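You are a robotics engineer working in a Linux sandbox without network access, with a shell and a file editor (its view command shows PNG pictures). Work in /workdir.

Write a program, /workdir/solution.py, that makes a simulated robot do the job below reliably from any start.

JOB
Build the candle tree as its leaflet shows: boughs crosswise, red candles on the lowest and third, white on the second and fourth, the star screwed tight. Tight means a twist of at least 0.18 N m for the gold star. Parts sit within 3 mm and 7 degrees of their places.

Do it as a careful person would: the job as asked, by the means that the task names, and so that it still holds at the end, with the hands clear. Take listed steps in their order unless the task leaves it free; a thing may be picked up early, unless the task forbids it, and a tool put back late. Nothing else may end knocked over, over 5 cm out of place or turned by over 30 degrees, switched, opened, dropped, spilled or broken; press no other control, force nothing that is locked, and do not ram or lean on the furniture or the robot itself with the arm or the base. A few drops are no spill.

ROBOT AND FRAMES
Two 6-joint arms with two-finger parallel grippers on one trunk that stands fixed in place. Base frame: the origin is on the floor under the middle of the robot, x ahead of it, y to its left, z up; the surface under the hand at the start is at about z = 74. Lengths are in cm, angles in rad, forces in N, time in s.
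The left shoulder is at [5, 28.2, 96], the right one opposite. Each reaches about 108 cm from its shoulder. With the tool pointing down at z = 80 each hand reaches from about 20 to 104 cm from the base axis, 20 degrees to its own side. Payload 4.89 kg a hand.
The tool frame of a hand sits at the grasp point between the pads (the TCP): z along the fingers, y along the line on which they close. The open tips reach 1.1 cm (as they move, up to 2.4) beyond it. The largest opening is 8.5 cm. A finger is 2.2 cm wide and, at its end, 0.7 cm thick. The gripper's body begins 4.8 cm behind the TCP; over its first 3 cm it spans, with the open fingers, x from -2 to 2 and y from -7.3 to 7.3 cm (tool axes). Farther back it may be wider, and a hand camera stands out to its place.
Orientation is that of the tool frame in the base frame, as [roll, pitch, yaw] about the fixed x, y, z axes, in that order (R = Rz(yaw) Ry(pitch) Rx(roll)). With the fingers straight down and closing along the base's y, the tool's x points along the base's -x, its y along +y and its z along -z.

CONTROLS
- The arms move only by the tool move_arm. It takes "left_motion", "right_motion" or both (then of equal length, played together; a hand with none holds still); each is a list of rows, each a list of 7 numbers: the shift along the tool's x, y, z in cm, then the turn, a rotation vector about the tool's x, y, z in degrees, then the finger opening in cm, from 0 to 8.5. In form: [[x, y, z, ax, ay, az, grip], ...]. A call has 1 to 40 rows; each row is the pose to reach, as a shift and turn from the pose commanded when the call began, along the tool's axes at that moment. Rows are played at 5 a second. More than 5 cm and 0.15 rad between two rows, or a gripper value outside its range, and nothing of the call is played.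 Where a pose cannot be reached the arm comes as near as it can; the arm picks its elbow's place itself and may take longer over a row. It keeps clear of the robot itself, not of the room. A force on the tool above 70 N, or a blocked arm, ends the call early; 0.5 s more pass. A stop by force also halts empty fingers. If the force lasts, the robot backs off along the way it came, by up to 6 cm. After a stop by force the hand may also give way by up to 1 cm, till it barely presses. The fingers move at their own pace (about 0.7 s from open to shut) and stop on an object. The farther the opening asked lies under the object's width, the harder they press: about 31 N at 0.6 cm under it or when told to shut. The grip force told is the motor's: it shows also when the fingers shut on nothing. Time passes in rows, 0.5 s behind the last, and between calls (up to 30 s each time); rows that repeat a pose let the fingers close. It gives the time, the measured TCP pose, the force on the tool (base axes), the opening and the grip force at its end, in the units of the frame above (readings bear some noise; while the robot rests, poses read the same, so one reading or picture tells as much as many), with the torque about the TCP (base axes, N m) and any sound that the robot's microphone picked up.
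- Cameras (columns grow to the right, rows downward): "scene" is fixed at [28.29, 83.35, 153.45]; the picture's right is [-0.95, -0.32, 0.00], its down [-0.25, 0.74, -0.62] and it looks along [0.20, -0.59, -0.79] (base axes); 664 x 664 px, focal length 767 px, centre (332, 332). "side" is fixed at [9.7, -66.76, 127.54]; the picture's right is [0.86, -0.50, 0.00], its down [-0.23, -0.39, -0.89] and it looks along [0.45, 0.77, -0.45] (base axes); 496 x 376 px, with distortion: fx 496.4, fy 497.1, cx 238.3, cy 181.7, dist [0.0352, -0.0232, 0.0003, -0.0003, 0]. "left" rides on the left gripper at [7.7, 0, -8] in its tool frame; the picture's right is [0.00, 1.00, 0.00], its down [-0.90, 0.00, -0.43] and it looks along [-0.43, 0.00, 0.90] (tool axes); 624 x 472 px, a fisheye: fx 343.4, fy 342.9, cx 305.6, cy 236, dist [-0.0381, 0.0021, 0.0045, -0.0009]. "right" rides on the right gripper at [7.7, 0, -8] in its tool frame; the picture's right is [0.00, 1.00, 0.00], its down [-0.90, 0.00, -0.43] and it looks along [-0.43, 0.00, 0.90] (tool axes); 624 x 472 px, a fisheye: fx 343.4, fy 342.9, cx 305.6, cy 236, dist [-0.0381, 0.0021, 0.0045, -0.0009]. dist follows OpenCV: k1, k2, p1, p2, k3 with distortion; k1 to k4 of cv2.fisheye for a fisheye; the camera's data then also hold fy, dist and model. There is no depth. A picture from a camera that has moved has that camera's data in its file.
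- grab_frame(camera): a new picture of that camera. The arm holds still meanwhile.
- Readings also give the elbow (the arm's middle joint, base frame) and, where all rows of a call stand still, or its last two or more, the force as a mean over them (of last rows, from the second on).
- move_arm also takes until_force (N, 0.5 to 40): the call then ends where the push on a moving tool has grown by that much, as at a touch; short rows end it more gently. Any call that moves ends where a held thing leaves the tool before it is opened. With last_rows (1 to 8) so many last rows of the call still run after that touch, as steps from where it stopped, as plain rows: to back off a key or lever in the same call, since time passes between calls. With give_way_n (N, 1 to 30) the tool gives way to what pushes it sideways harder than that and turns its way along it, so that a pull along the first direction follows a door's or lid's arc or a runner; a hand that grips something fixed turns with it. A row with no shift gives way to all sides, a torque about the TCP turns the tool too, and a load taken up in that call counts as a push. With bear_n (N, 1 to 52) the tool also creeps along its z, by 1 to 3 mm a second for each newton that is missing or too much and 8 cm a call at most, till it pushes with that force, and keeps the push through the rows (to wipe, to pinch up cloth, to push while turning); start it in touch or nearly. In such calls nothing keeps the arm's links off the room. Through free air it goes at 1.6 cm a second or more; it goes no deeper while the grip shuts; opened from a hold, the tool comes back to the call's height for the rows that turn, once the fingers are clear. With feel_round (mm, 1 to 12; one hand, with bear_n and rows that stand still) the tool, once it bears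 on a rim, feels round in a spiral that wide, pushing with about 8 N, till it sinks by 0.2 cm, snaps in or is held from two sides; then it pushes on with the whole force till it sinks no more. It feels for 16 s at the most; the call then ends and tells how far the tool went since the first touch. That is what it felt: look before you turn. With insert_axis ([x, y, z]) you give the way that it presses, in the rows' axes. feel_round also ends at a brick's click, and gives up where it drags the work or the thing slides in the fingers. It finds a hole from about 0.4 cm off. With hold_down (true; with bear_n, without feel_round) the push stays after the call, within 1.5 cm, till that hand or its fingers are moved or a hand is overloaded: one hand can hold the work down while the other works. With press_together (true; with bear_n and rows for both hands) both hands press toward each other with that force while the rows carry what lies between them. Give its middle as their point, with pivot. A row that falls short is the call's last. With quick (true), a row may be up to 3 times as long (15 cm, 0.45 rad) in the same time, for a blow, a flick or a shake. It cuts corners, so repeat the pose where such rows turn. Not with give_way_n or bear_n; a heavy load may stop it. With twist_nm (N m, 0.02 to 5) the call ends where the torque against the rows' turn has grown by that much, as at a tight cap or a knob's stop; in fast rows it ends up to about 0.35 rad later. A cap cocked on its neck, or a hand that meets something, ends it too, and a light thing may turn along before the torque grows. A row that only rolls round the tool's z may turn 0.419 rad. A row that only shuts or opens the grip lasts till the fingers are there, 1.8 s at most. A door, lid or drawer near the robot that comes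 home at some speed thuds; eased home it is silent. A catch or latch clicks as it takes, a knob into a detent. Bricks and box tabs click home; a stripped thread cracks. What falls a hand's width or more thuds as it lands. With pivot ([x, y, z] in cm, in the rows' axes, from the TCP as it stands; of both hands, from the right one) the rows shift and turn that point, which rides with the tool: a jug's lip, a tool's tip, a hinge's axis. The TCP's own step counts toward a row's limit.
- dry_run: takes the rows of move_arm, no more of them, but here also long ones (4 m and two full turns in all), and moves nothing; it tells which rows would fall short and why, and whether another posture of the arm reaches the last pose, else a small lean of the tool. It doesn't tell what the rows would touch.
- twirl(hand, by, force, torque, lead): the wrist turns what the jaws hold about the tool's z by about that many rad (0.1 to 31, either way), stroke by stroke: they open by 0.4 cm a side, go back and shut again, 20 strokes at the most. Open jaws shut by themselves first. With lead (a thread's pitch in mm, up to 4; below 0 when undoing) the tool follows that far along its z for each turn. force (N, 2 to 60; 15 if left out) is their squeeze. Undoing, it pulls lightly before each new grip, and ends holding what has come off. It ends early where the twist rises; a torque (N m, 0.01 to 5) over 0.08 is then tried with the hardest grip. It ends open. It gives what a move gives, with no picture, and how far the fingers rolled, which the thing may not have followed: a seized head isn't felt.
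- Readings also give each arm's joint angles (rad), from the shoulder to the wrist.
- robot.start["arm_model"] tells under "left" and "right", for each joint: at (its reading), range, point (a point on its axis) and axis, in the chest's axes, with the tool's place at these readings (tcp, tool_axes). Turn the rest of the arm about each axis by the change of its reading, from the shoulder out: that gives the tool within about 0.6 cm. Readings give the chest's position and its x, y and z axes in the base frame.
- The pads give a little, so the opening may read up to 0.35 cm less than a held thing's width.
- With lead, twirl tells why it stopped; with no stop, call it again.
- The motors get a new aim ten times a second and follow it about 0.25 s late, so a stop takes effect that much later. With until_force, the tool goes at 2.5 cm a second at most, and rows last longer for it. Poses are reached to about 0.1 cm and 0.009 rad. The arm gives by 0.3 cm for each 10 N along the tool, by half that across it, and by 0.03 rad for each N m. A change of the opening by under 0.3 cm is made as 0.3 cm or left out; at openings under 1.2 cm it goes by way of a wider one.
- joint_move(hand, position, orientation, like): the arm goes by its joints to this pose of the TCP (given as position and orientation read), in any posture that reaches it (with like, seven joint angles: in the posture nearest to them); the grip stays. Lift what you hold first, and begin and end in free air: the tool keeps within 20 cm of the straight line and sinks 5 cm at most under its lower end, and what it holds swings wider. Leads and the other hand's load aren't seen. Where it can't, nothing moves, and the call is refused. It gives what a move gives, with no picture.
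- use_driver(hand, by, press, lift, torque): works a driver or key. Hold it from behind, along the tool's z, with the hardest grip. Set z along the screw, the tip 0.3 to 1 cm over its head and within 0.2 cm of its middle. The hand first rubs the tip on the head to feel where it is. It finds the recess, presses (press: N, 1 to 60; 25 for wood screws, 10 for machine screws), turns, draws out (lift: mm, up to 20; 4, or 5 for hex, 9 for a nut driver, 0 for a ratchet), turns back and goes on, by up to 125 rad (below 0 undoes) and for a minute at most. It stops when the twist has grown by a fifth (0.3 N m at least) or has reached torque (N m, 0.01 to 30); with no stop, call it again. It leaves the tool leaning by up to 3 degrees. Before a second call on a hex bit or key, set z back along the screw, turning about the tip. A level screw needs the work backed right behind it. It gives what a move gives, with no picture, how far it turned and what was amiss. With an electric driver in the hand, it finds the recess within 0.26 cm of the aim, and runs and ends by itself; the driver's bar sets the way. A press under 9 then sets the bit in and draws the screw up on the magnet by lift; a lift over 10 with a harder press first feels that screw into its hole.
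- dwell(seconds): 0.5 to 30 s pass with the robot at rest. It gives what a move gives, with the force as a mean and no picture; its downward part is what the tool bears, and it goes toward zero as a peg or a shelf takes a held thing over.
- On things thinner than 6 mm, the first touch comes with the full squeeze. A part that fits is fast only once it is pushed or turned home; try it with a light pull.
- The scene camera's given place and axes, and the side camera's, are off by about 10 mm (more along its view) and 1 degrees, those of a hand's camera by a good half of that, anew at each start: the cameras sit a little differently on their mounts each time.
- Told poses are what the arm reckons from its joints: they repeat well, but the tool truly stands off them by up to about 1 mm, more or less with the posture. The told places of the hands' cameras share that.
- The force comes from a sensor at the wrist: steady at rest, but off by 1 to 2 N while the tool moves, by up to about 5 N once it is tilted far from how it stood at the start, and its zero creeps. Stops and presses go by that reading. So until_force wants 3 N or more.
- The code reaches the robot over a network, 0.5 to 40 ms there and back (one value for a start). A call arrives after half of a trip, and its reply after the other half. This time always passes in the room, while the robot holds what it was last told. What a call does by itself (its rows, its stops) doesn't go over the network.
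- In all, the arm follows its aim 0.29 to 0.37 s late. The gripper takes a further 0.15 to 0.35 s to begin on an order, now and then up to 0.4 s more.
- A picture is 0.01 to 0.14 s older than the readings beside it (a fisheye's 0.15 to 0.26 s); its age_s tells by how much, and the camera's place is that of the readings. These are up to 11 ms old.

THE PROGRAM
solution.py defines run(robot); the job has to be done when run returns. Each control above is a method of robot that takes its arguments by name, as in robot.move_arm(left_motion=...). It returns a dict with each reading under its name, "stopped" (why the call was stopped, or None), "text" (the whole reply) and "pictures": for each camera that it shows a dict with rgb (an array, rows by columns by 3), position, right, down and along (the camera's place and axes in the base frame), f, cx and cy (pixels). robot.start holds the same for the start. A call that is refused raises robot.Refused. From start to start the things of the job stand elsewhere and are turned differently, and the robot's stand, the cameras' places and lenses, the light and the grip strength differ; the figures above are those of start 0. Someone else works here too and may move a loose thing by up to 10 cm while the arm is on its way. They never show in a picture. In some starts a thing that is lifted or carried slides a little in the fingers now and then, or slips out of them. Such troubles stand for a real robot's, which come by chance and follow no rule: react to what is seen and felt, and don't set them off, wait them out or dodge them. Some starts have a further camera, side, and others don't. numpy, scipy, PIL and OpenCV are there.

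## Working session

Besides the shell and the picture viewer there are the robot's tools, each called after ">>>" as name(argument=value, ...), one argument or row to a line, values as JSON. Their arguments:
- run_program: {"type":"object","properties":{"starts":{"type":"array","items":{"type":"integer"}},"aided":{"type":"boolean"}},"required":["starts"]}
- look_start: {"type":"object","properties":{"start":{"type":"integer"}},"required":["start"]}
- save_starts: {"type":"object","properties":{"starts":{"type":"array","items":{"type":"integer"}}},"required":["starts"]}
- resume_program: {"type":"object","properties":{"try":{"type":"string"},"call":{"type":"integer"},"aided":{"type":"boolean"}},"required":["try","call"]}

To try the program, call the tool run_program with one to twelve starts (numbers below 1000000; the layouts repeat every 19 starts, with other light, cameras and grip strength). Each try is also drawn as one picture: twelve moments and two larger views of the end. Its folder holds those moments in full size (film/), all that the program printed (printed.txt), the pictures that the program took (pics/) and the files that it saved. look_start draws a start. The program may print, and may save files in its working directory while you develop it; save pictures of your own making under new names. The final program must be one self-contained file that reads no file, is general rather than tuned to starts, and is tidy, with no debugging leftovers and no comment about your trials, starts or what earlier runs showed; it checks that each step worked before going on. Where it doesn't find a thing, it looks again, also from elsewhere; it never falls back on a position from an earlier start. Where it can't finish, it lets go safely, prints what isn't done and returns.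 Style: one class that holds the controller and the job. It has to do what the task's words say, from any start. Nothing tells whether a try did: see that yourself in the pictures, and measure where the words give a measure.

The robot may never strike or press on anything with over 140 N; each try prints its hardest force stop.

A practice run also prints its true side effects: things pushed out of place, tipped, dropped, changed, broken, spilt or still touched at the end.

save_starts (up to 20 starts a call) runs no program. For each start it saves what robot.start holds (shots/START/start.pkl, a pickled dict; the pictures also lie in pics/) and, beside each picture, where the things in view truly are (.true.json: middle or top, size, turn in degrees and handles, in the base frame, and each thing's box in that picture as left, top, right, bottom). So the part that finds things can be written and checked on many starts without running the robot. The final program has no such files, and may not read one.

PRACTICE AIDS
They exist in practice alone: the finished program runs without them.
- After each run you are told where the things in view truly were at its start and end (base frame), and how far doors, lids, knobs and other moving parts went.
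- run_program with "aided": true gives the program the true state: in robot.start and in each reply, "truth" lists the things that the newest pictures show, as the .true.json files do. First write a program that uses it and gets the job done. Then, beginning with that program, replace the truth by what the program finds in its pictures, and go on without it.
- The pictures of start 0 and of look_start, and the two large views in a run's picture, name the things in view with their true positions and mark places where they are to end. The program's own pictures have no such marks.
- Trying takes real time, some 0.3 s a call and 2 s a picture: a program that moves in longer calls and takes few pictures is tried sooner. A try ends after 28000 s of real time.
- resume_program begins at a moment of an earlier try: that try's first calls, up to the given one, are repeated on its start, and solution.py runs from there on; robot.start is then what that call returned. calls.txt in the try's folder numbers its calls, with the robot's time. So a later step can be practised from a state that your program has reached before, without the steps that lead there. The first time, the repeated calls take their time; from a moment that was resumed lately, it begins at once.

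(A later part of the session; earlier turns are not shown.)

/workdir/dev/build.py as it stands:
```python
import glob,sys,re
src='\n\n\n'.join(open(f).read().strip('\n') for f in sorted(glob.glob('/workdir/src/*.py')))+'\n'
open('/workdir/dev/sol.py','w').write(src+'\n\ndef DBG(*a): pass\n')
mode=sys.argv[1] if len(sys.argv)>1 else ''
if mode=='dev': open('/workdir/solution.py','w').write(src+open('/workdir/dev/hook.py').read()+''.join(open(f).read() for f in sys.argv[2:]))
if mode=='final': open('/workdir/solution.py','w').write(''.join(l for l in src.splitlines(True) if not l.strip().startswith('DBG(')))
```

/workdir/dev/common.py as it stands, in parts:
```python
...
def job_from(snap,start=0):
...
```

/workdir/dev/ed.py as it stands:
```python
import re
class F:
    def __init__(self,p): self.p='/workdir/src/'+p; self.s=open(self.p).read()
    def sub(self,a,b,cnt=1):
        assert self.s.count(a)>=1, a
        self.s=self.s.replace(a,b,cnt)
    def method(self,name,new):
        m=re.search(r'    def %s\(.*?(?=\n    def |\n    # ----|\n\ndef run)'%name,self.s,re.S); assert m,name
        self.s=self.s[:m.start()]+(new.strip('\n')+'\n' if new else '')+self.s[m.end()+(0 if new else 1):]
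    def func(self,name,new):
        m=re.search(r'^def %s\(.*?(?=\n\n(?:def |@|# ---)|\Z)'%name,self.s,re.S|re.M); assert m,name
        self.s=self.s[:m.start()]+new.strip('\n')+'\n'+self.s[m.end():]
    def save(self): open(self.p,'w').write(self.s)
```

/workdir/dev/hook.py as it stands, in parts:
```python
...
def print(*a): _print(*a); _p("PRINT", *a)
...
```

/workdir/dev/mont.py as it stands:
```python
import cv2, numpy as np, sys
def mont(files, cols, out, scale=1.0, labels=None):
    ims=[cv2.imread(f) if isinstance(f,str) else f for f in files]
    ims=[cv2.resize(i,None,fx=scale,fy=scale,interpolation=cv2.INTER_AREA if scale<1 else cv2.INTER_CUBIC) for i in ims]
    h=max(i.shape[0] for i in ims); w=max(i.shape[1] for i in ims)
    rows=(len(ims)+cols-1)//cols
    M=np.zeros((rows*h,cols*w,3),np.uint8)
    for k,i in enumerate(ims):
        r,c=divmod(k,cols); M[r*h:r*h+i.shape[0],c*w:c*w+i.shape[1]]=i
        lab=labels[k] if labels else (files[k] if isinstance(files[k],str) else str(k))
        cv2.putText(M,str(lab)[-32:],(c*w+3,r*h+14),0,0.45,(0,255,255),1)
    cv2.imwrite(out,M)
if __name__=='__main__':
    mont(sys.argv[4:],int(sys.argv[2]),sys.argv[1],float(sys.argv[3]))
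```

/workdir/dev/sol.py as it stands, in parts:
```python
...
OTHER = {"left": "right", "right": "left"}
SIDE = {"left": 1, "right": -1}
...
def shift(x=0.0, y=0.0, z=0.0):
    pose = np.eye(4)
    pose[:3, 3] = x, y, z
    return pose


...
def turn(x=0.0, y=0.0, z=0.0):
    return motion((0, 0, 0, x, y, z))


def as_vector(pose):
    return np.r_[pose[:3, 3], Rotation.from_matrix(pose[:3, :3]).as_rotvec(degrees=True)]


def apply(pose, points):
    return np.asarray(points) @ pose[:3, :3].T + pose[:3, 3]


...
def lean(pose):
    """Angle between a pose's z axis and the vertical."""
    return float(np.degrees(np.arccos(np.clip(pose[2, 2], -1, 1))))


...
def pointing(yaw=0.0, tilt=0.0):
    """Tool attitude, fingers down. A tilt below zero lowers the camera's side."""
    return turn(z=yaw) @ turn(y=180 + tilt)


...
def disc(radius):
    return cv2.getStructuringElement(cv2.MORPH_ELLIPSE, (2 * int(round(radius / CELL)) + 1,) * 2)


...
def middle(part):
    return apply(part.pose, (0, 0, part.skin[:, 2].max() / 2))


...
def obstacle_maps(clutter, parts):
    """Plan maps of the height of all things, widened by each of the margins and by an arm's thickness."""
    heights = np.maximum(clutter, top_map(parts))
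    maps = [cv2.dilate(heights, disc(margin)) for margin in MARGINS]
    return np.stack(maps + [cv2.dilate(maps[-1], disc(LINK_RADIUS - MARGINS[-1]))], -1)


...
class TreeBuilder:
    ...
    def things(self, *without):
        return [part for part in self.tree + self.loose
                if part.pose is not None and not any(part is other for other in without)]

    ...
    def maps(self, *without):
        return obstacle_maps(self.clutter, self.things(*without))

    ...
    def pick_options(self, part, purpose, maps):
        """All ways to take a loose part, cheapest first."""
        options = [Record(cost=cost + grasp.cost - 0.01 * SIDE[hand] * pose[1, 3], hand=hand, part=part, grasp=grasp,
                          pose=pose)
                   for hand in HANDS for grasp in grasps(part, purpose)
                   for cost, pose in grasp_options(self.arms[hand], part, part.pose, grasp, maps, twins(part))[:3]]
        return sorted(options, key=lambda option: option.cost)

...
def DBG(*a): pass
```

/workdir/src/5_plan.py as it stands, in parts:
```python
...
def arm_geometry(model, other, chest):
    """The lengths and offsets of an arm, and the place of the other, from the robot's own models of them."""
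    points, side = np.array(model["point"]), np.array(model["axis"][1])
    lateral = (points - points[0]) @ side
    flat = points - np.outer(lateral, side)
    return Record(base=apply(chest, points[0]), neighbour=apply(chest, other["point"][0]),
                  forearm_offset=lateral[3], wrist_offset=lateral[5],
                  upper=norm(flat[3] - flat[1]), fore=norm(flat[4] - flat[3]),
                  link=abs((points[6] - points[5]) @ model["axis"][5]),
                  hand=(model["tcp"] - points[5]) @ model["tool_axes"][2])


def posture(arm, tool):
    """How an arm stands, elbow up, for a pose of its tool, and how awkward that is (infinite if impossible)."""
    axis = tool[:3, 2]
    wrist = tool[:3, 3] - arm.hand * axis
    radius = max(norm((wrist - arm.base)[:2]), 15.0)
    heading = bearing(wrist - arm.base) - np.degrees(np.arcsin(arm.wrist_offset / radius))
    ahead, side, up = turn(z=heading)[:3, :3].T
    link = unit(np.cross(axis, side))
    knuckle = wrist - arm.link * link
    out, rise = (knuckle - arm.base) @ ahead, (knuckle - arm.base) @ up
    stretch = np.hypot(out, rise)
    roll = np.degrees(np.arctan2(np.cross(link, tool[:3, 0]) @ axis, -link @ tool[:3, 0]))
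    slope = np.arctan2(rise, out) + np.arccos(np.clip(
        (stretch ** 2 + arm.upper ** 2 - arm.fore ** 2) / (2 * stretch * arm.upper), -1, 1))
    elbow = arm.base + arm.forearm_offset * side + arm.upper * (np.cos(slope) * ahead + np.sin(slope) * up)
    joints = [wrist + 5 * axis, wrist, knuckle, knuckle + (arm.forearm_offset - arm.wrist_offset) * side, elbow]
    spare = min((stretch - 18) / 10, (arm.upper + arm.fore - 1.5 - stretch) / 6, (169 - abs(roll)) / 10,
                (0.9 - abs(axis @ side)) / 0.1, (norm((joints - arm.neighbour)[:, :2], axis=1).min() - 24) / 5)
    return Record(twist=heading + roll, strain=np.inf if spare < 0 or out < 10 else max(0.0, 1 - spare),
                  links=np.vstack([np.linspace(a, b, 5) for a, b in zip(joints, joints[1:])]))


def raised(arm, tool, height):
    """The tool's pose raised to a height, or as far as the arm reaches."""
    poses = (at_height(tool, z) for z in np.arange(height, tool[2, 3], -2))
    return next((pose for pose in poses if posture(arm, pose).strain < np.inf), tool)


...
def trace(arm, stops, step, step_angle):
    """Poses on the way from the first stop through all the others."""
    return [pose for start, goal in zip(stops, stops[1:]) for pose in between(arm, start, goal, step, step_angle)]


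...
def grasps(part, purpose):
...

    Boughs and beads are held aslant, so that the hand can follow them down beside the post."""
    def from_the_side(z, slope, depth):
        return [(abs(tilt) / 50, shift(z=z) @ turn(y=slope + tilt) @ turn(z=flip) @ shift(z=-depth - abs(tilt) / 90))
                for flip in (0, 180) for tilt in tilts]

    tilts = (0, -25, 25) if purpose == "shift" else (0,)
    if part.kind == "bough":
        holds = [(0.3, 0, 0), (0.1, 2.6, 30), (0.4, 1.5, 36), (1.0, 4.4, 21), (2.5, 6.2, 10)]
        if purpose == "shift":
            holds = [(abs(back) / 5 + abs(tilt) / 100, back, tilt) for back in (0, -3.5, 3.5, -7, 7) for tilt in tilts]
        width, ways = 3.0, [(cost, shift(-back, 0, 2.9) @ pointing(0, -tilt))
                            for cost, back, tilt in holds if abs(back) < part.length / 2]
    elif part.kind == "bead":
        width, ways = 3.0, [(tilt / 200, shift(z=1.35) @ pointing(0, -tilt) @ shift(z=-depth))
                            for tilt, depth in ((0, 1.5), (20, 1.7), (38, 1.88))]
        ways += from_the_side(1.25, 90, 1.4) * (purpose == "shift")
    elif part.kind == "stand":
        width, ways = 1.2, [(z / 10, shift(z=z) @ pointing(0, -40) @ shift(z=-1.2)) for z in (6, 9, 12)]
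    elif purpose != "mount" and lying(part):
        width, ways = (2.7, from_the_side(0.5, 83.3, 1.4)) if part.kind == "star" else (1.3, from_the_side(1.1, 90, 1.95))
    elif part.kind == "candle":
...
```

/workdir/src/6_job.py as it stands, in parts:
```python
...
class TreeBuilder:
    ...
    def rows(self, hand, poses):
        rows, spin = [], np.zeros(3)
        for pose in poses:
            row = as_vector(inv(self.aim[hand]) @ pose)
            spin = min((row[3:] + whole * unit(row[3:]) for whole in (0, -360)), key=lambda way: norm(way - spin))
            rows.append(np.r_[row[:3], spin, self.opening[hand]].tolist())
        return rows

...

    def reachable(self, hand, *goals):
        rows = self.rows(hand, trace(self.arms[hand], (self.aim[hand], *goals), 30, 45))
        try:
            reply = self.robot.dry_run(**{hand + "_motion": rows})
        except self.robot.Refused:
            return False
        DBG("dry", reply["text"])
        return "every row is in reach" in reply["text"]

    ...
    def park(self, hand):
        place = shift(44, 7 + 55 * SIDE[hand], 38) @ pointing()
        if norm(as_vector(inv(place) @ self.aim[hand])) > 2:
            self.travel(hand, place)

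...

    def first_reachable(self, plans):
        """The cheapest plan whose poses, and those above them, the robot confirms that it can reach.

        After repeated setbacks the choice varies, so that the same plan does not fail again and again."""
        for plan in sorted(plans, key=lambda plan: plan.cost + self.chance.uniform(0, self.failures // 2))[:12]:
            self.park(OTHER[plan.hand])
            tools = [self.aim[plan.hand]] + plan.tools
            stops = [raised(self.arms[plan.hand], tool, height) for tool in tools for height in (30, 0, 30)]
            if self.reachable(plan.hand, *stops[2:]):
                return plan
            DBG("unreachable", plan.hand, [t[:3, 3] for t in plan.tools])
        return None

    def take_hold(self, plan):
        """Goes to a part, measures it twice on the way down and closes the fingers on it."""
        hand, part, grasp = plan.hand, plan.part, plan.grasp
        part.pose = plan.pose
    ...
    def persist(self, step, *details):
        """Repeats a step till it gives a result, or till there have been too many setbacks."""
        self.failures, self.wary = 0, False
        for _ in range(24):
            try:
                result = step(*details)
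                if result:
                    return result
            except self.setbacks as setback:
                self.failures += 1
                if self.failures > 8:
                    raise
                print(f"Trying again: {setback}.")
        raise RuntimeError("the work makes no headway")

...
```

```bash
cd /workdir && grep -l "at its end" runs/0*/log.txt; grep "aside stand" runs/0*/log.txt | cut -c1-100; echo; grep -B28 -A3 "PRINT Trying again: the fingers missed" runs/023_start17/log.txt | cut -c1-170; echo ======; grep -B32 -A2 "PRINT Trying again: the 26" runs/023_start22/log.txt | cut -c1-170
```

```text
runs/011_start0/log.txt
runs/017_start11/log.txt:aside stand [61.59 13.37  0.  ] 0.50
runs/017_start4/log.txt:aside stand [54.83 20.37  0.  ] 0.43
runs/023_start17/log.txt:aside stand [54.63  8.12  0.  ] 0.55
runs/023_start30/log.txt:aside stand [63.88 16.97  0.  ] 0.49

planted [0. 0. 0.] [-0.02 -0.03  0.12  0.27  0.16  0.23] []
    mv l t384 [65.76 10.77  8.96] e [ 0.01 -0.01  0.01  0.09  0.26  0.35] F [0.1, -0.1, -0.2] w 2.48 
    mv l t385 [65.76 10.77 12.96] e [0.01 0.   0.04 0.09 0.26 0.35] F [-0.3, -0.4, -0.6] w 2.48 
    look 54
    fit 82 26 cm bough [54] [-0.   -0.02 -0.01  0.09 -0.18  0.1 ] 0.81 1.00
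    bough [-0.   -0.02 -0.01  0.09 -0.18  0.1 ] 0.81 1.00
    fit 83 red candle [54] [ 0.01 -0.    0.15  0.22  0.92 -0.01] 0.91 0.00
sits red candle [ 0.01 -0.    0.15  0.22  0.92 -0.01] 0.91 0.00
ADDED red candle None stand None t 386 cpu 55
plan 22 cm bough 24 ('left', 1.49, [array([ 50.2 ,  52.51,   2.9 ,  45.34,  -1.97, 169.21]), array([ 54.08,  10.68,   9.8 , -20.08, -25.33, -74.95])])
aside 18 cm bough [47.  31.   0.6] 0.06
    mv l t388 [65.75 10.77 28.1 ] e [0.   0.   0.03 0.07 0.08 0.23] F [0.1, -0.2, -1.3] w 2.48 
    mv l t390 [59.62 20.11 12.9 ] e [-0.04 -0.02  0.04  0.21 -0.23  0.05] F [0.6, -0.1, 0.1] w 4.65 
    look 55
    fit 84 18 cm bough [55] [-0.05  0.06 -0.07 -0.09 -0.6  -0.1 ] 0.99 1.00
    fit 85 18 cm bough [55] [-0.    0.   -0.   -0.   -0.   -0.02] 0.99 1.00
    fit 86 18 cm bough [55] [ 0.   -0.   -0.02 -0.01 -0.27  0.01] 0.99 1.00
locate 18 cm bough 0.99 1.00 0.99
    mv l t392 [53.76 21.65 12.9 ] e [ 0.03 -0.03  0.    0.21 -0.29 -0.06] F [0.7, -0.4, -0.6] w 4.69 
    mv l t396 [53.76 21.65  6.9 ] e [-0.05 -0.05 -0.03  0.21 -0.23 -0.06] F [0.6, -0.8, 0.1] w 4.65 
    look 56
    fit 87 18 cm bough [55, 56] [-0.   -0.02 -0.   -0.53 -0.25  0.08] 0.96 0.99
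    fit 88 18 cm bough [55, 56] [ 0.  0.  0. -0. -0.  0.] 0.96 0.98
    fit 89 18 cm bough [56] [-0.   -0.01  0.01 -0.03 -0.18 -0.02] 0.94 0.97
locate 18 cm bough 0.96 0.98 0.94
    mv l t399 [53.76 21.64  2.9 ] e [-0.01 -0.01 -0.02 -0.21  0.12  0.02] F [0.4, -0.4, -0.3] w 4.65 
    mv l t401 [53.76 21.64  2.9 ] e [-0.   -0.01 -0.02 -0.21  0.12  0.02] F [0.3, -0.3, -0.2] w 0.00 
    mv l t403 [53.76 21.64  2.9 ] e [-0.    0.   -0.02 -0.21  0.12  0.02] F [0.1, -0.3, -0.3] w 4.59 
PRINT Trying again: the fingers missed the 18 cm bough.
    mv l t406 [56.27 21.64 33.01] e [-0.01 -0.07 -0.04 -0.39  0.08  0.09] F [0.4, -0.1, -0.2] w 0.00 
    look 57
    mv l t408 [64.61 21.64 32.01] e [ 0.04 -0.09  0.05  0.09  0.28 -0.2 ] F [-0.8, 0.3, 0.1] w 0.00 
======
    mv l t181 [52.23 39.13 12.9 ] e [-0.06  0.03  0.02  0.18 -0.02 -0.25] F [0.5, 1.2, 0.0] w 4.61 
    mv l t184 [52.23 39.13  6.9 ] e [-0.02  0.03 -0.07  0.18  0.09 -0.15] F [0.5, 0.9, 0.0] w 4.61 
    look 30
    fit 23 26 cm bough [29, 30] [-0.01  0.02  0.05  0.53  0.01  0.01] 0.88 0.83
    fit 24 26 cm bough [29, 30] [ 0.06 -0.01  0.    0.    0.   -0.  ] 0.88 0.81
    fit 25 26 cm bough [30] [-0.01  0.    0.03 -0.03 -0.01  0.03] 0.91 0.79
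locate 26 cm bough 0.88 0.81 0.91
    mv l t188 [52.27 39.13  2.9 ] e [ 0.04  0.05 -0.08  0.18  0.09 -0.15] F [0.3, 1.1, 0.4] w 4.61 
    mv l t190 [52.27 39.13  2.9 ] e [ 0.03  0.06 -0.09  0.18  0.09 -0.15] F [0.2, 1.4, 0.7] w 3.01 
closed 26 cm bough None [0.2 1.4 0.7] 19.70
    mv l t192 [52.27 39.13  6.2 ] e [ 0.03  0.05 -0.05  0.18  0.09 -0.15] F [0.4, 1.0, -0.8] w 3.01 
    mv l t201 [49.24 18.3  28.56] e [ 0.02 -0.   -0.01  0.08 -0.31 -0.21] F [-0.3, -0.2, -0.4] w 3.01 
    look 31
    fit 26 26 cm bough [31] [-0.03  0.08  0.07  0.02 -0.16 -0.42] 0.97 0.98
held [-0.03  0.08  0.07  0.02 -0.16 -0.42] 0.97 true None
    fit 27 stand [31] [ 0.13  0.03 -0.    0.    0.   -0.  ] 0.70 0.00
  tree [0.06 0.11] 0.70 true None
    mv l t204 [53.01 15.23 26.8 ] e [-0.03 -0.01 -0.02  0.18  0.16  0.21] F [-0.2, 0.0, -0.5] w 3.01 
    mv l t207 [53.01 15.23 23.95] e [-0.15  0.01 -0.11  0.03 -0.35  0.26] F [-0.6, -4.3, 4.6] w 3.01 
thread True 21.24 [-0.4 -4.3  5.1] [0. 0.] 0.04
    mv l t208 [53.01 15.15 23.3 ] e [-0.17  0.03 -0.08  0.16 -0.29  0.36] F [-1.7, -4.2, 4.5] w 3.01 
thread True 20.56 [-1.5 -4.2  5. ] [-0.01 -0.08] 0.03
    mv l t209 [52.98 15.07 22.  ] e [-0.63  0.06 -1.09  0.03  0.05  0.26] F [1.4, -2.7, -1.0] w 3.01 stopped in row 4 (left hand): the force 
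    mv l t210 [52.98 15.07 23.06] e [-0.07  0.05 -0.18 -0.17 -0.18  0.11] F [1.3, -3.5, 3.1] w 3.01 
thread False 20.36 [ 1.5 -3.5  3.6] [-0.03 -0.15] -0.03
    mv l t212 [53.01 15.   23.86] e [ 0.01 -0.07 -0.12  0.07  0.05 -0.19] F [-0.5, -0.1, -1.2] w 3.01 
    mv l t214 [53.01 15.   22.  ] e [-0.56 -0.01 -1.12  0.1   0.05  0.06] F [-0.7, -0.2, 1.0] w 3.01 stopped in row 6 (left hand): the force 
    mv l t215 [53.01 15.   23.05] e [-0.05 -0.02 -0.22  0.13  0.11  0.11] F [1.8, 1.5, 2.3] w 3.01 
thread False 20.35 [2.  1.5 2.8] [-0.   -0.23] -0.05
    mv l t216 [53.07 15.04 23.85] e [-0.03 -0.08 -0.02  0.13  0.05 -0.09] F [-0.5, -0.3, -0.9] w 3.01 
seated False 17.78 [-0.3 -0.3 -0.4]
    mv l t219 [53.07 15.04 28.5 ] e [-0.07 -0.05 -0.04  0.01  0.05 -0.09] F [-0.4, 0.3, -1.3] w 3.01 
PRINT Trying again: the 26 cm bough does not go down the post.
    mv l t225 [ 34.68 -20.38   6.91] e [-0.09  0.03 -0.04  0.22  0.04  0.  ] F [0.3, 0.6, -0.1] w 3.01 
    mv l t227 [ 34.69 -20.42   3.51] e [-0.08 -0.01 -0.11  0.17  0.2   0.1 ] F [0.4, -0.3, 1.1] w 3.01 
```

```bash
cd /workdir && grep -v "cand\|    fit" runs/023_start33/log.txt | grep -B7 -A1 "PRINT Trying again" | cut -c1-170; grep "^plan.*bough\|^closed.*bough" runs/023_start33/log.txt | cut -c1-200; grep -A22 "^stock" runs/023_start33/log.txt | grep "stock\|22 cm\|18 cm"
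```

```text
locate 22 cm bough 0.92 0.96 0.94
    mv l t341 [53.38 60.47  2.9 ] e [ 0.06 -0.01 -0.04 -0.05  0.09 -0.25] F [-0.4, -0.5, 0.6] w 3.77 
    mv l t343 [53.38 60.47  2.9 ] e [ 0.01  0.04 -0.02 -0.05  0.09 -0.25] F [-0.1, -0.9, 0.9] w 2.99 
closed 22 cm bough None [-0.1 -0.9  0.9] 24.60
    mv l t345 [53.38 60.47  6.2 ] e [ 0.03 -0.03 -0.05 -0.12  0.09 -0.25] F [-0.9, -0.3, -0.8] w 2.99 
    mv l t347 [56.35 10.49 28.51] e [ -26.3    37.6    20.54  -67.68    0.06 -118.07] F [-0.6, -0.2, 0.3] w 0.00 stopped in row 7 (left hand): the held t heard: thud
HEARD heard: thud
PRINT Trying again: the 22 cm bough slipped out of the fingers.
    mv l t354 [53.33 60.   33.01] e [-0.08  0.08  0.    0.05  0.02 -0.09] F [-0.1, 0.4, -0.9] w 0.00 
--
    look 79
locate 18 cm bough 0.92 0.92 0.94
    mv l t601 [48.39 35.55  2.9 ] e [-0.05 -0.05  0.01  0.09 -0.08 -0.09] F [0.6, -0.5, -0.1] w 4.62 
    mv l t603 [48.39 35.55  2.9 ] e [-0.04 -0.04  0.03  0.09 -0.2  -0.09] F [-0.3, -0.4, 1.1] w 2.99 
closed 18 cm bough None [-0.3 -0.4  1.1] 24.90
    mv l t605 [48.39 35.55  6.2 ] e [-0.04 -0.04  0.04  0.09 -0.08 -0.09] F [0.1, 0.4, -1.5] w 2.99 
    mv l t607 [49.52 14.11 28.49] e [ 19.01  14.22   0.86 -20.04  -0.2  -34.64] F [0.3, 0.4, -0.4] w 0.00 stopped in row 5 (left hand): the held t
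PRINT Trying again: the 18 cm bough slipped out of the fingers.
    mv l t609 [53.42 35.27 33.01] e [ 0.02  0.09  0.01  0.14 -0.21 -0.32] F [-0.8, -0.3, -0.9] w 0.00 
--
    look 88
locate 18 cm bough 0.92 0.93 0.92
    mv l t646 [47.66 35.12  2.9 ] e [-0.01  0.01 -0.03  0.39 -0.19  0.13] F [0.4, 0.0, -0.3] w 4.59 
    mv l t648 [47.66 35.12  2.9 ] e [ 0.    0.01 -0.02  0.34 -0.08  0.23] F [0.3, 0.0, -0.7] w 2.99 
closed 18 cm bough None [ 0.3  0.  -0.7] 24.90
    mv l t650 [47.66 35.12  6.2 ] e [ 0.02 -0.   -0.02  0.31  0.03  0.18] F [0.4, 0.3, -1.1] w 2.99 
    mv l t652 [49.48 14.15 28.51] e [ 18.77  13.49   0.13 -22.16  -0.2  -38.61] F [0.4, 0.0, -0.5] w 0.00 stopped in row 5 (left hand): the held t
PRINT Trying again: the 18 cm bough slipped out of the fingers.
    mv l t654 [52.82 35.1  33.01] e [ 0.03  0.06  0.07  0.01 -0.09 -0.32] F [0.1, 0.0, -0.7] w 0.00 
plan 26 cm bough 20 ('left', 1.78, [array([ 51.32,  48.07,   2.9 ,   2.63, -29.92,   9.8 ]), array([ 52.99,  17.64,   6.1 , -11.86, -28.4 , -44.28])])
closed 26 cm bough None [-0.1 -0.3 -0.3] 24.20
plan 22 cm bough 24 ('left', 2.67, [array([  53.54,   60.5 ,    2.9 ,  -46.5 ,   -0.15, -173.53]), array([ 52.85,  14.06,   9.8 ,  11.69, -28.45,  43.61])])
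closed 22 cm bough None [-0.1 -0.9  0.9] 24.60
plan 22 cm bough 20 ('left', 2.67, [array([  53.93,   60.47,    2.9 ,  -46.57,   -0.03, -173.79]), array([ 52.85,  14.06,   9.8 ,  11.69, -28.45,  43.61])])
closed 22 cm bough None [-0.4 -1.   2.7] 25.10
closed 10 cm bough None [-0.1  0.2  1.1] 25.20
plan 18 cm bough 36 ('left', 1.04, [array([ 48.31,  35.54,   2.9 ,  -1.4 , -29.98,  -5.23]), array([ 53.04,  17.66,  13.5 , -11.86, -28.4 , -44.28])])
closed 18 cm bough None [-0.3 -0.4  1.1] 24.90
plan 18 cm bough 32 ('left', 1.05, [array([ 47.56,  35.06,   2.9 ,  -0.1 , -30.  ,  -0.37]), array([ 53.04,  17.66,  13.5 , -11.86, -28.4 , -44.28])])
closed 18 cm bough None [ 0.3  0.  -0.7] 24.90
plan 18 cm bough 32 ('right', 1.14, [array([ 47.29,  34.66,   2.9 ,  -0.35, -30.  ,  -1.31]), array([ 53.04,  17.66,  13.5 , -11.86, -28.4 , -44.28])])
closed 18 cm bough None [0.6 0.5 0.8] 24.30
plan 14 cm bough 32 ('left', 0.17, [array([  55.77,   55.34,    2.9 ,  -46.52,   -0.1 , -173.63]), array([ 52.93,  14.1 ,  17.2 ,  11.69, -28.45,  43.62])])
closed 14 cm bough None [-0.5 -0.4  0.2] 24.60
plan 10 cm bough 32 ('left', 0.12, [array([ 41.23,  48.42,   2.9 , -24.67, -22.83, -92.07]), array([ 53.01,  17.66,  20.9 , -11.86, -28.4 , -44.28])])
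closed 10 cm bough None [-0.7 -0.1  0.8] 24.70
stock [] cpu 36
     22 cm bough [50.94 60.49  0.6 ] 0 None
     18 cm bough [50.89 35.26  0.6 ] 0 None
stock [] cpu 57
     22 cm bough [51.33 60.47  0.6 ] 0 None
     18 cm bough [50.9  35.29  0.6 ] 0 None
plan 22 cm bough 20 ('left', 2.67, [array([  53.93,   60.47,    2.9 ,  -46.57,   -0.03, -173.79]), array([ 52.85,  14.06,   9.8 ,  11.69, -28.45,  43.61])])
stock [] cpu 74
     22 cm bough [54.88 15.85  7.59] 0 None
     18 cm bough [50.16 35.05  0.6 ] 0 None
plan 18 cm bough 32 ('left', 1.05, [array([ 47.56,  35.06,   2.9 ,  -0.1 , -30.  ,  -0.37]), array([ 53.04,  17.66,  13.5 , -11.86, -28.4 , -44.28])])
stock [] cpu 82
     22 cm bough [54.88 15.85  7.59] 0 None
     18 cm bough [49.89 34.6   0.6 ] 0 None
plan 18 cm bough 32 ('right', 1.14, [array([ 47.29,  34.66,   2.9 ,  -0.35, -30.  ,  -1.31]), array([ 53.04,  17.66,  13.5 , -11.86, -28.4 , -44.28])])
```

```bash
cd /workdir && grep -h "PRINT Trying" runs/01[5-9]*/log.txt runs/023*/log.txt | sort | uniq -c | sort -rn; cat dev/resume.py; cat dev/x_snag.py | head -40; grep -h "^cal" runs/023*/log.txt
```

```text
      8 PRINT Trying again: there is no room to handle the white candle.
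      8 PRINT Trying again: the right hand was stopped on its way.
      8 PRINT Trying again: the 10 cm bough is not where it was.
      6 PRINT Trying again: there is no free way for the left hand.
      4 PRINT Trying again: the left hand was stopped on its way.
      4 PRINT Trying again: the 18 cm bough slipped out of the fingers.
      4 PRINT Trying again: no 10 cm bough was found.
      2 PRINT Trying again: the 26 cm bough slipped out of the fingers.
      2 PRINT Trying again: the 26 cm bough is not where it was.
      2 PRINT Trying again: the 26 cm bough does not show on the tree.
      2 PRINT Trying again: the 26 cm bough does not go down the post.
      2 PRINT Trying again: the 22 cm bough slipped out of the fingers.
      1 PRINT Trying again: the star slipped out of the fingers.
      1 PRINT Trying again: the fingers missed the 18 cm bough.
      1 PRINT Trying again: the bead slipped out of the fingers.
      1 PRINT Trying again: the bead is not where it was.
      1 PRINT Trying again: the bead does not go down the post.
      1 PRINT Trying again: the 18 cm bough is not where it was.
      1 PRINT Trying again: the 18 cm bough does not go down the post.
      1 PRINT Trying again: the 14 cm bough is not where it was.
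      1 PRINT Trying again: the 14 cm bough does not go down the post.
      1 PRINT Trying again: the 10 cm bough does not go down the post.
      1 PRINT Trying again: something is in the way of the right hand.
      1 PRINT Trying again: no 26 cm bough was found.
"""usage: resume.py snapfile [extra.py...]  -> solution.py that goes on from that snapshot"""
import sys,zlib,base64,os
blob=base64.b64encode(zlib.compress(open(sys.argv[1],'rb').read(),9)).decode()
open('/workdir/dev/_r.py','w').write('''
import zlib, base64
_S = pickle.loads(zlib.decompress(base64.b64decode("%s")))
def _prepare(self):
    pool = [self.stand] + self.loose; _S.pop('setbacks', 0); _S.pop('arms', 0)
    for k, v in _S.items():
        if isinstance(v, list):
            parts = []
            for name, pose, seen, host, seat in v:
                p = pool.pop([q.name for q in pool].index(name)); p.pose, p.last_seen, p.host, p.seat = pose, seen, host, seat; parts.append(p)
            setattr(self, k, parts)
        elif isinstance(v, np.ndarray): setattr(self, k, v.astype(getattr(self, k).dtype))
        elif v is not None: setattr(self, k, v)
    for p in self.tree + self.loose: p.host = p.host and [q for q in self.tree if q.name == p.host][0]
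    _L.done = list(self.tree[1:]); _L.job = self
    if "_tamper" in globals(): _tamper(self)
    return True
TreeBuilder.prepare = _prepare
_add = TreeBuilder.add
TreeBuilder.add = lambda self, *a: _L.done.pop(0) if _L.done else _add(self, *a)
''' % blob)
os.system('cd /workdir && python dev/build.py dev dev/_r.py '+' '.join(sys.argv[2:]))

def _build(self):
    h = "left"; _L.job = self
    self.opening[h] = 0
    T0 = shift(0.07, 0, 0) @ self.aim[h]; C = shift(34.8, 34.9, 20.9) @ turn(z=155)
    F0 = self.force(h); M0 = np.array(self.reading[h + "_ft_torque"])
    for name, v in [("none", (0,0,0)), ("pitch+", (0,1.5,0)), ("pitch-", (0,-1.5,0)), ("roll+", (1.5,0,0)), ("roll-", (-1.5,0,0)), ("yaw+", (0,0,1.5)), ("yaw-", (0,0,-1.5)), ("none", (0,0,0))]:
        T = C @ turn(*v) @ inv(C) @ T0
        self.move(h, T, step=0.3, free=True)
        went = self.move(h, shift(z=-1.4) @ T, step=0.25, until_force=10)
        z = self.pose(h)[2, 3] - T[2, 3]
        if not went: self.move(h, shift(z=z - 0.2) @ T, step=0.1)
        tr = [(t["centre"], t["yaw"], t["tilt"]) for t in self.reading.get("truth", []) if "middle green" in t["name"] or "stand" in t["name"]]
        print(name, went, round(z, 2), self.force(h) - F0, np.array(self.reading[h + "_ft_torque"]) - M0, tr)
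        self.move(h, T, step=0.3, free=True)
    went = self.move(h, shift(z=-1.4) @ T, step=0.25, until_force=25)
    print("hard", went, round(self.pose(h)[2, 3] - T[2, 3], 2), self.force(h) - F0)
TreeBuilder.run = _build
cal left [0.29 0.02 0.04 0.15 0.25 0.11] 0.05
cal right [ 0.01  0.35  0.67  0.17 -0.43  0.33] 0.04
cal left [-0.4  -0.29 -1.04 -0.2   0.22  0.3 ] 0.01
cal right [-0.57  0.07 -1.25 -0.08 -0.45  0.1 ] 0.11
cal left [-0.05 -0.43  0.44  0.25  0.64 -0.33] 0.09
cal right [ 0.29  0.4   0.15 -0.22  0.62  0.24] 0.01
cal left [ 0.39  0.65  0.08  0.09 -0.04 -0.57] 0.09
cal right [ 0.7  -0.43 -1.18  0.35  0.16 -0.16] -0.03
cal left [-0.27 -0.31  0.06 -0.07 -0.81 -0.1 ] 0.04
cal right [ 0.65  0.14 -0.72  0.21  0.13 -0.29] 0.04
cal left [-0.05  0.06 -0.29 -0.15  0.51  0.31] 0.00
cal right [-0.08 -0.03  0.64  0.13 -0.15 -0.18] 0.04
cal left [ 0.62  0.12 -0.27  0.38  0.12  0.4 ] 0.10
cal right [ 0.54  0.1   0.07  0.19 -0.49 -0.27] 0.03
cal left [-0.33 -0.36  0.71  0.56 -0.38 -0.21] 0.04
cal right [-0.09 -0.    0.27 -0.46  0.71 -0.43] 0.01
```

```bash
cd /workdir/dev && cat > e.py <<'EOF'
from ed import F
f=F('5_plan.py')
f.sub('''    """The lengths and offsets of an arm, and the place of the other, from the robot's own models of them."""''',
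'''    """The lengths and offsets of an arm, and the place of the other, from the robot's own models of them.

    `barred` collects places of the wrist that the robot has turned down."""''')
f.sub('''neighbour=apply(chest, other["point"][0]),''','''neighbour=apply(chest, other["point"][0]), barred=[],''')
f.sub('''axis=1).min() - 24) / 5)
''','''axis=1).min() - 24) / 5,
                *(norm(wrist - place) - 1.5 for place in arm.barred))
''')
f.save()
f=F('6_job.py')
f.method('reachable','''
    def reachable(self, hand, *tools):
        """Whether the robot confirms that the hand can go to these poses in turn, each time from above."""
        arm, start = self.arms[hand], self.aim[hand]
        stops = [raised(arm, tool, height) for tool in (start, *tools) for height in (30, 0, 30)]
        try:
            reply = self.robot.dry_run(**{hand + "_motion": self.rows(hand, trace(arm, stops[1:], 30, 45))})
        except self.robot.Refused:
            return False
        DBG("dry", reply["text"])
        return "every row is in reach" in reply["text"]
''')
f.method('first_reachable','''
    def first_reachable(self, plans):
        """The cheapest plan that is in reach.

        After repeated setbacks the choice varies, so that the same plan does not fail again and again."""
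        for plan in sorted(plans, key=lambda plan: plan.cost + self.chance.uniform(0, self.failures // 2)):
            arm = self.arms[plan.hand]
            if len(arm.barred) < 30 and all(posture(arm, tool).strain < np.inf for tool in plan.tools):
                self.park(OTHER[plan.hand])
                if self.reachable(plan.hand, *plan.tools):
                    return plan
                tool = plan.tools[-1 if self.reachable(plan.hand, plan.tools[0]) else 0]
                arm.barred.append(apply(tool, (0, 0, -arm.hand)))
                DBG("unreachable", plan.hand, tool[:3, 3])
        return None
''')
f.sub('''        for _ in range(24):
            try:
''','''        for _ in range(24):
            for arm in self.arms.values():
                arm.barred.clear()
            try:
''')
f.sub('shift(44, 7 + 55 * SIDE[hand], 38)','shift(37, 6 + 57 * SIDE[hand], 38)')
f.save()
EOF
python e.py; cat sim.py
```

```text
"""offline planning simulator: sim.py [n perturbations] folders"""
from common import *
import sol,glob,multiprocessing as mp,traceback
cv2.setNumThreads(1)
sol.fit=lambda part,pose,*a,**k: Record(pose=pose,score=1.0,marks=1.0)
sol.measure_loose=sol.fit
sol.nearest_views=lambda v,*a: v
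LOG=[]
def dbg(tag,*a):
    if tag=='aside': LOG.append(f'aside {a[0]} {a[1][:2]}')
    if tag=='plan' and a[2] and a[2][1]>8: LOG.append(f'cost {a[0]} {a[2][1]}')
sol.DBG=dbg; sol.print=lambda s,*a: 'is built' in s or LOG.append(s.replace('Trying again: ','!'))
class Sim(TreeBuilder):
    target=None; closing=None; tw=0; nrows=0
    def pose(s,h): return s.aim[h] if hasattr(s,'aim') else TreeBuilder.pose(s,h)
    def width(s,h): return 8 if not hasattr(s,'opening') else s.held[h].width if s.held[h] else s.closing if s.opening[h]==0 and s.closing else s.opening[h]
    def twist(s,h): return 0 if s.opening[h]==0 else 1
    def prepare(s):
        for h in HANDS: s.aim[h]=shift(44,7+55*SIDE[h],38)@pointing(); s.opening[h]=0
        return True
    def look(s,h): return Record(tool=s.aim[h])
    def take_stock(s,v): pass
    def measure_post(s): s.post_measured=True
    def reachable(s,h,*g): return all(posture(s.arms[h],t).strain<np.inf for t in g)
    def take_hold(s,plan): s.target=plan.part; TreeBuilder.take_hold(s,plan)
    def close(s,h,p,g): s.closing=g.width; TreeBuilder.close(s,h,p,g); s.closing=None
    def tighten(s,star):
        s.closing=1; s.target=s.tree[-1]
        try: return TreeBuilder.tighten(s,star)
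        finally: s.closing=None
    def move(s,h,*goals,opening=None,step=4.0,step_angle=7.5,free=False,**o):
        if opening is not None: s.opening[h]=opening
        held=s.held[h]; key=tuple(id(p.pose) for p in s.things(s.target)); P=trace(s.arms[h],(s.aim[h],*goals),step,step_angle); s.nrows+=len(P)
        H=np.maximum(s.clutter,top_map(s.things(s.target)))
        H2=np.maximum(s.clutter,top_map(s.things(s.target,s.stand)))
        for t in P:
            s.aim[h]=t
            if posture(s.arms[h],t).strain==np.inf: LOG.append(f'OUT {h} {s.target and s.target.name}')
            pts=apply(t,np.vstack(hand_points(round(s.width(h),1))))
            if (pts[:,2]<H[cells(pts)]-0.1).any() and not (s.target.kind=='star' and apart(t,s.stand.pose)<1): LOG.append(f'HIT {h} {s.target.name}')
            if held:
                pts=apply(t@held.inner,held.part.skin)
                if (pts[:,2]<H2[cells(pts)]-1.5).any(): LOG.append(f'LOADHIT {held.part.name}')
                if 'until_force' in o and step<=0.1:
                    z=0 if apart(t@held.inner,s.stand.pose)>1 else held.part.seat[2,3]
                    if pts[:,2].min()<=z+0.05: return False
        return True
def one(a):
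    name,seed=a; LOG.clear(); t0=time.process_time()
    J=job_from(name+'/snap0.pkl'); J.__class__=Sim
    tr=[t for t in json.load(open(glob.glob(f"/workdir/shots/{int(name.split('start')[1])%19}/**/*scene*.true.json",recursive=True)[0]))['things'] if 'stand' in t['name']][0]
    J.stand.pose=shift(*J.stand.pose[:3,3])@turn(z=tr['yaw']); what=''
    if seed:
        rng=np.random.default_rng(seed*100+int(name.split('start')[1]))
        P=[J.stand] if seed%2 else [p for p in J.loose if p.kind!='candle' and p.pose is not None]; p=P[rng.integers(len(P))]
        H=J.maps(p)[...,2]; ok=cv2.morphologyEx(np.uint8(J.relief>=0),cv2.MORPH_CLOSE,disc(1))
        for _ in range(200):
            a=rng.uniform(0,6.28); d=rng.uniform(3,10)*np.array([np.cos(a),np.sin(a)]); q=shift(*d)@shift(*p.pose[:2,3])@turn(z=rng.uniform(-30,30))@shift(*-p.pose[:2,3])@p.pose; c=cells(apply(q,p.skin))
            if H[c].max()<0 and ok[c].all(): p.pose=q; what=f'{p.name}->{q[:2,3]}'; break
    try: J.run()
    except Exception as e: LOG.append('FAIL '+(str(e) if type(e) is RuntimeError else traceback.format_exc()))
    return f"{name} s{seed} {what} n={len(J.tree)-1} rows {J.nrows} cpu {time.process_time()-t0:.0f}: "+'; '.join(dict.fromkeys(LOG))
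if __name__=='__main__':
    seeds=eval(sys.argv[1])
    with mp.Pool(2) as p:
        for r in p.imap(one,[(n,s) for n in sys.argv[2:] for s in seeds]): print(r,flush=True)
```

```bash
cd /workdir/dev && sed -i 's/shift(44,7+55\*SIDE\[h\],38)/shift(37,6+57*SIDE[h],38)/' sim.py && OMP_NUM_THREADS=1 python reg.py 023_start17 023_start33 023_start37 023_start29 && ls ../shots | tr '\n' ' ' && time OMP_NUM_THREADS=1 timeout 500 python sim.py "[0]" 011_start0 012_start1 015_start2 015_start3 017_start4 016_start5 019_start6 019_start7 019_start8 016_start9 019_start10 017_start11 019_start12 019_start13 023_start33 017_start15 017_start16 023_start17 023_start37 023_start29 | cut -c1-250
```

```text
023_start17 23 missing [] err 0 0
023_start33 23 missing [] err 0 0
023_start29 23 missing [] err 0 0
023_start37 23 missing [] err 0 0
0 1 10 11 12 13 14 15 16 17 18 2 3 4 5 6 7 8 9 011_start0 s0  n=19 rows 2716 cpu 29: aside star [ 53. -20.]
012_start1 s0  n=19 rows 3034 cpu 29: aside bead [38. -8.]; aside star [74. -8.]
015_start2 s0  n=19 rows 2915 cpu 27: aside 14 cm bough [65. 46.]; aside bead [38. -2.]; OUT left 18 cm bough
015_start3 s0  n=19 rows 2734 cpu 22: aside 18 cm bough [41. 34.]
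017_start4 s0  n=19 rows 2833 cpu 32: aside 18 cm bough [50. 46.]; aside stand [54.81 20.35]
016_start5 s0  n=19 rows 2941 cpu 27: aside 10 cm bough [59. 49.]
019_start6 s0  n=19 rows 2967 cpu 31: aside 10 cm bough [29. 40.]; aside 18 cm bough [56. 49.]
019_start7 s0  n=19 rows 2783 cpu 31: aside bead [32. -5.]
019_start8 s0  n=19 rows 2915 cpu 24: aside 18 cm bough [65. 52.]
016_start9 s0  n=19 rows 2593 cpu 23: 
019_start10 s0  n=19 rows 3184 cpu 28: aside 26 cm bough [ 71. -11.]; aside bead [56. 16.]; aside 18 cm bough [44. 52.]; aside 18 cm bough [56. 52.]
017_start11 s0  n=19 rows 2783 cpu 34: aside stand [61.56 13.39]
019_start12 s0  n=12 rows 3881 cpu 37: !there is no room to handle the 14 cm bough.; !no 14 cm bough was found.; The job is not done: no 14 cm bough was found. Not on the tree:
019_start13 s0  n=19 rows 2746 cpu 28: 
023_start33 s0  n=19 rows 2807 cpu 29: aside 10 cm bough [41. 46.]
017_start15 s0  n=19 rows 3044 cpu 22: aside 18 cm bough [56. 55.]
017_start16 s0  n=19 rows 2995 cpu 29: aside 18 cm bough [77. 40.]; aside bead [ 44. -11.]; aside 14 cm bough [35. -8.]
023_start17 s0  n=19 rows 2785 cpu 34: aside stand [54.67  8.11]; aside bead [35. -2.]
023_start37 s0  n=19 rows 2831 cpu 32: aside bead [ 47. -11.]; aside bead [53. 31.]
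023_start29 s0  n=19 rows 3127 cpu 29: aside 26 cm bough [ 71. -11.]; aside bead [56. 13.]; aside 18 cm bough [44. 52.]; aside 18 cm bough [56. 52.]
real	5m4.721s
user	9m35.971s
sys	0m1.398s
```

```bash
cd /workdir/dev && cat > t1.py <<'EOF'
from common import *
J=job_from('019_start12/snap0.pkl')
for p in J.things():
    if p.kind in('bough','stand'): print(p.name,as_vector(p.pose),lean(p.pose))
b=J.boughs[3]
m=J.maps(b)
print([len(J.pick_options(b,k,m)) for k in('mount','shift')])
f = lambda H: np.where((H < 0)[..., None], 90, cv2.applyColorMap(np.uint8(np.sqrt(np.clip(H, 0, 30) / 30) * 255), cv2.COLORMAP_TURBO)).astype(np.uint8)
cv2.imwrite('/tmp/a.png',cv2.resize(np.vstack([f(J.relief),f(J.maps()[...,0])]),None,fx=1.5,fy=1.5,interpolation=cv2.INTER_NEAREST))
EOF
python t1.py; grep "14 cm" ../runs/019_start12/log.txt | grep -v "fit\|cand" | head -8 | cut -c1-200
```

```text
stand [51.54 13.7  -0.   -0.    0.   57.18] 0.0008545608894995702
26 cm bough [ 57.21  44.59   0.     0.    -0.   173.63] 0.00010079954092501586
22 cm bough [ 52.75  51.5   -0.     0.    -0.   176.23] 1.7392691488064896e-05
18 cm bough [ 50.08  32.89   0.     0.     0.   142.03] 5.208019242134902e-05
14 cm bough [64.78 28.08 -0.    0.   -0.   89.65] 4.171276268689978e-05
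10 cm bough [ 35.98  15.95  -0.    -0.     0.   151.34] 2.4906203095167354e-05
[0, 0]
     14 cm bough [64.78 28.08  0.6 ] 0 (array([-0.02, -0.02, -0.  ]), -90.0, 0)
     14 cm bough [64.77 28.06  0.6 ] 0 (array([-0.03, -0.04, -0.  ]), -90.0, 0)
plan 14 cm bough 4 ('left', 3.36, [array([ 64.83,  34.26,   2.9 ,  -7.9 ,  -7.83, -90.26]), array([ 46.26,  17.  ,  17.2 ,  -2.73,  -9.75, -31.19])])
locate 14 cm bough 0.97 1.00 0.97
locate 14 cm bough 0.95 0.98 0.94
closed 14 cm bough (array([ 0.04, -0.09,  0.  ]), -90.0, 0) [ 0.5 -0.5  0.6] 19.70
sits 14 cm bough [ 0.04  0.04  0.02 -0.07  0.28 -0.04] 0.99 1.00
ADDED 14 cm bough (array([-0.04,  0.04,  0.  ]), -31.0, 0) stand (array([-0.04,  0.04,  0.05]), 58.0, 0) t 783 cpu 91
```

View /tmp/a.png

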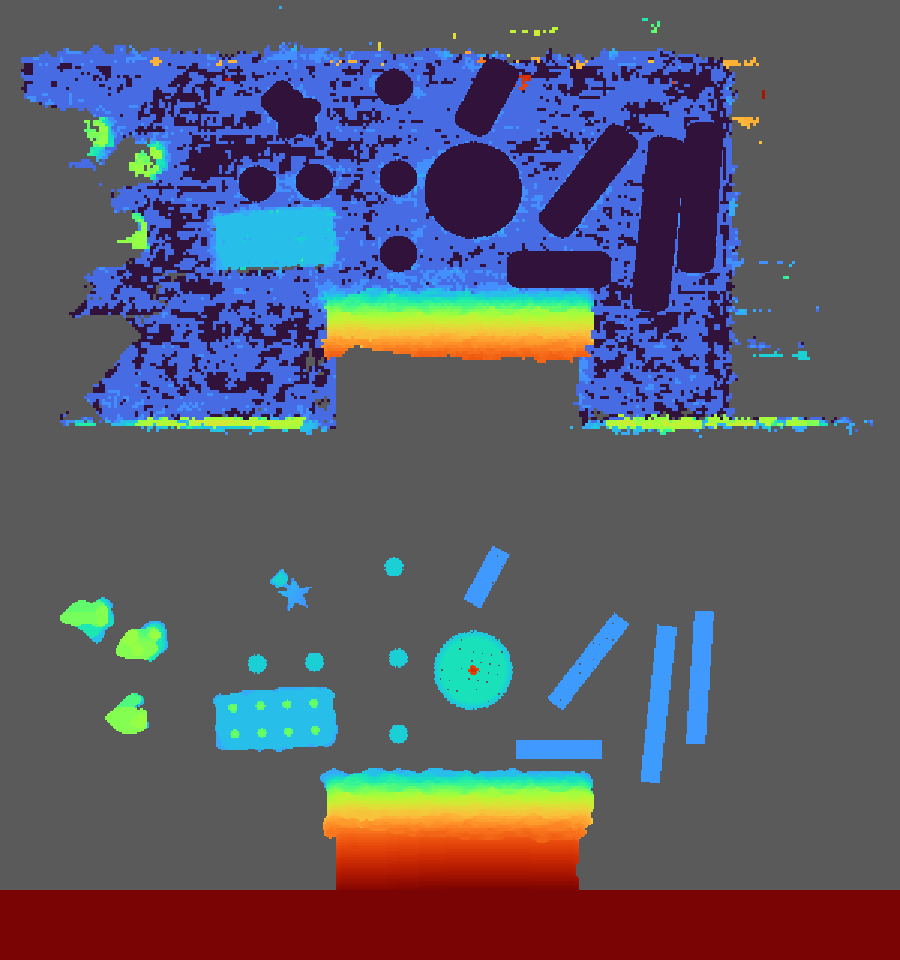

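```bash
cd /workdir/dev && cat > e.py <<'EOF'
from ed import F
f=F('5_plan.py')
f.sub('''        holds = [(0.3, 0, 0), (0.1, 2.6, 30), (0.4, 1.5, 36), (1.0, 4.4, 21), (2.5, 6.2, 10)]
        if purpose == "shift":
            holds = [(abs(back) / 5 + abs(tilt) / 100, back, tilt) for back in (0, -3.5, 3.5, -7, 7) for tilt in tilts]
        width, ways = 3.0, [(cost, shift(-back, 0, 2.9) @ pointing(0, -tilt))
                            for cost, back, tilt in holds if abs(back) < part.length / 2]
''','''        holds, rolls = [(0.3, 0, 0), (0.1, 2.6, 30), (0.4, 1.5, 36), (1.0, 4.4, 21), (2.5, 6.2, 10)], (0,)
        if purpose == "shift":
            holds = [(abs(back) / 5 + abs(tilt) / 100, back, tilt) for back in (0, -3.5, 3.5, -7, 7) for tilt in tilts]
            rolls = (0, -10, 10)
        width, ways = 3.0, [(cost + abs(roll) / 10,
                             shift(-back, 0, 0.6) @ turn(x=roll) @ shift(z=2.3) @ pointing(0, -tilt))
                            for cost, back, tilt in holds for roll in rolls if abs(back) < part.length / 2]
''')
f.save()
s=open('sim.py').read()
s=s.replace("    if seed:\n","    if seed<0: J.clutter=cv2.dilate(J.clutter,disc(-seed*0.25))\n    elif seed:\n")
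open('sim.py','w').write(s)
EOF
python e.py; echo 011_start0 012_start1 015_start2 015_start3 017_start4 016_start5 019_start6 019_start7 019_start8 016_start9 019_start10 017_start11 019_start12 019_start13 023_start33 017_start15 017_start16 023_start17 023_start37 > ALL; time OMP_NUM_THREADS=1 timeout 570 python sim.py "[-3]" $(cat ALL) | cut -c1-250
```

```text
011_start0 s-3  n=19 rows 2902 cpu 45: aside stand [47.8   9.17]; aside star [65. 25.]; aside 10 cm bough [44. 40.]
012_start1 s-3  n=19 rows 3034 cpu 30: aside bead [38. -8.]; aside star [74. -8.]
015_start2 s-3  n=19 rows 2898 cpu 28: aside 14 cm bough [65. 46.]; aside bead [38. -2.]; OUT left 18 cm bough
015_start3 s-3  n=17 rows 4547 cpu 37: aside 18 cm bough [41. 34.]; !there is no room to handle the bead.; !no bead was found.; The job is not done: no bead was found. Not on the tree:
017_start4 s-3  n=19 rows 2941 cpu 32: aside stand [54.  19.8]; aside 14 cm bough [53. 49.]; aside 18 cm bough [65. 55.]
016_start5 s-3  n=19 rows 2937 cpu 28: aside 10 cm bough [59. 49.]
019_start6 s-3  n=19 rows 2966 cpu 31: aside 10 cm bough [29. 40.]; aside 18 cm bough [56. 49.]
019_start7 s-3  n=19 rows 2783 cpu 31: aside bead [32. -5.]
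019_start8 s-3  n=19 rows 2863 cpu 23: aside 18 cm bough [65. 52.]
016_start9 s-3  n=19 rows 2600 cpu 21: 
019_start10 s-3  n=19 rows 3180 cpu 28: aside 26 cm bough [ 32. -11.]; aside bead [56. 16.]; aside 18 cm bough [44. 52.]; aside 18 cm bough [56. 52.]
017_start11 s-3  n=19 rows 2788 cpu 33: aside stand [61.56 13.39]
019_start12 s-3  n=12 rows 3881 cpu 39: !there is no room to handle the 14 cm bough.; !no 14 cm bough was found.; The job is not done: no 14 cm bough was found. Not on the tree:
019_start13 s-3  n=17 rows 4515 cpu 60: !there is no room to handle the bead.; !no bead was found.; The job is not done: no bead was found. Not on the tree:
023_start33 s-3  n=19 rows 2803 cpu 30: aside 10 cm bough [41. 46.]
017_start15 s-3  n=19 rows 3018 cpu 22: aside 18 cm bough [56. 55.]
017_start16 s-3  n=19 rows 2994 cpu 28: aside 18 cm bough [77. 40.]; aside bead [ 44. -11.]; aside 14 cm bough [35. -8.]
023_start17 s-3  n=19 rows 2838 cpu 31: aside stand [56.98 11.65]; aside 18 cm bough [59. 43.]
023_start37 s-3  n=19 rows 2834 cpu 32: aside bead [ 47. -11.]; aside bead [53. 31.]
real	5m30.103s
user	10m5.718s
sys	0m2.249s
```

```bash
cd /workdir/dev && cat > t1.py <<'EOF'
from common import *
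f = lambda H: np.where((H < 0)[..., None], 90, cv2.applyColorMap(np.uint8(np.sqrt(np.clip(H, 0, 30) / 30) * 255), cv2.COLORMAP_TURBO)).astype(np.uint8)
R=[]
for n in open('ALL').read().split():
    J=job_from(n+'/snap0.pkl'); C=J.clutter; out=[]
    for p in J.loose:
        if p.kind=='candle': continue
        for d in (1.5,1.25,1,0.75,0.5,0.25,0,-1):
            if d<0: break
            m=obstacle_maps(cv2.dilate(C,disc(d)),[])
            if J.pick_options(p,'shift',m): break
        if d<1.5: out.append((p.name,middle(p)[:2],d))
    print(n,out,flush=True)
    if n in('015_start3','019_start13'): R.append(f(J.maps()[...,0]))
cv2.imwrite('/tmp/a.png',cv2.resize(np.vstack(R),None,fx=1.5,fy=1.5,interpolation=cv2.INTER_NEAREST))
EOF
python t1.py
```

```text
011_start0 [('star', array([67.28,  7.98]), 0.75)]
012_start1 []
015_start2 []
015_start3 [('bead', array([ 68.69, -20.51]), 0.5)]
017_start4 [('14 cm bough', array([64.57, 40.98]), 1.25)]
016_start5 []
019_start6 []
019_start7 []
019_start8 []
016_start9 []
019_start10 []
017_start11 []
019_start12 [('14 cm bough', array([64.78, 28.08]), 0.5)]
019_start13 [('bead', array([ 60.54, -16.86]), 0.5)]
023_start33 []
017_start15 []
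017_start16 [('18 cm bough', array([64.24, 22.11]), 1.25)]
023_start17 []
023_start37 []
```

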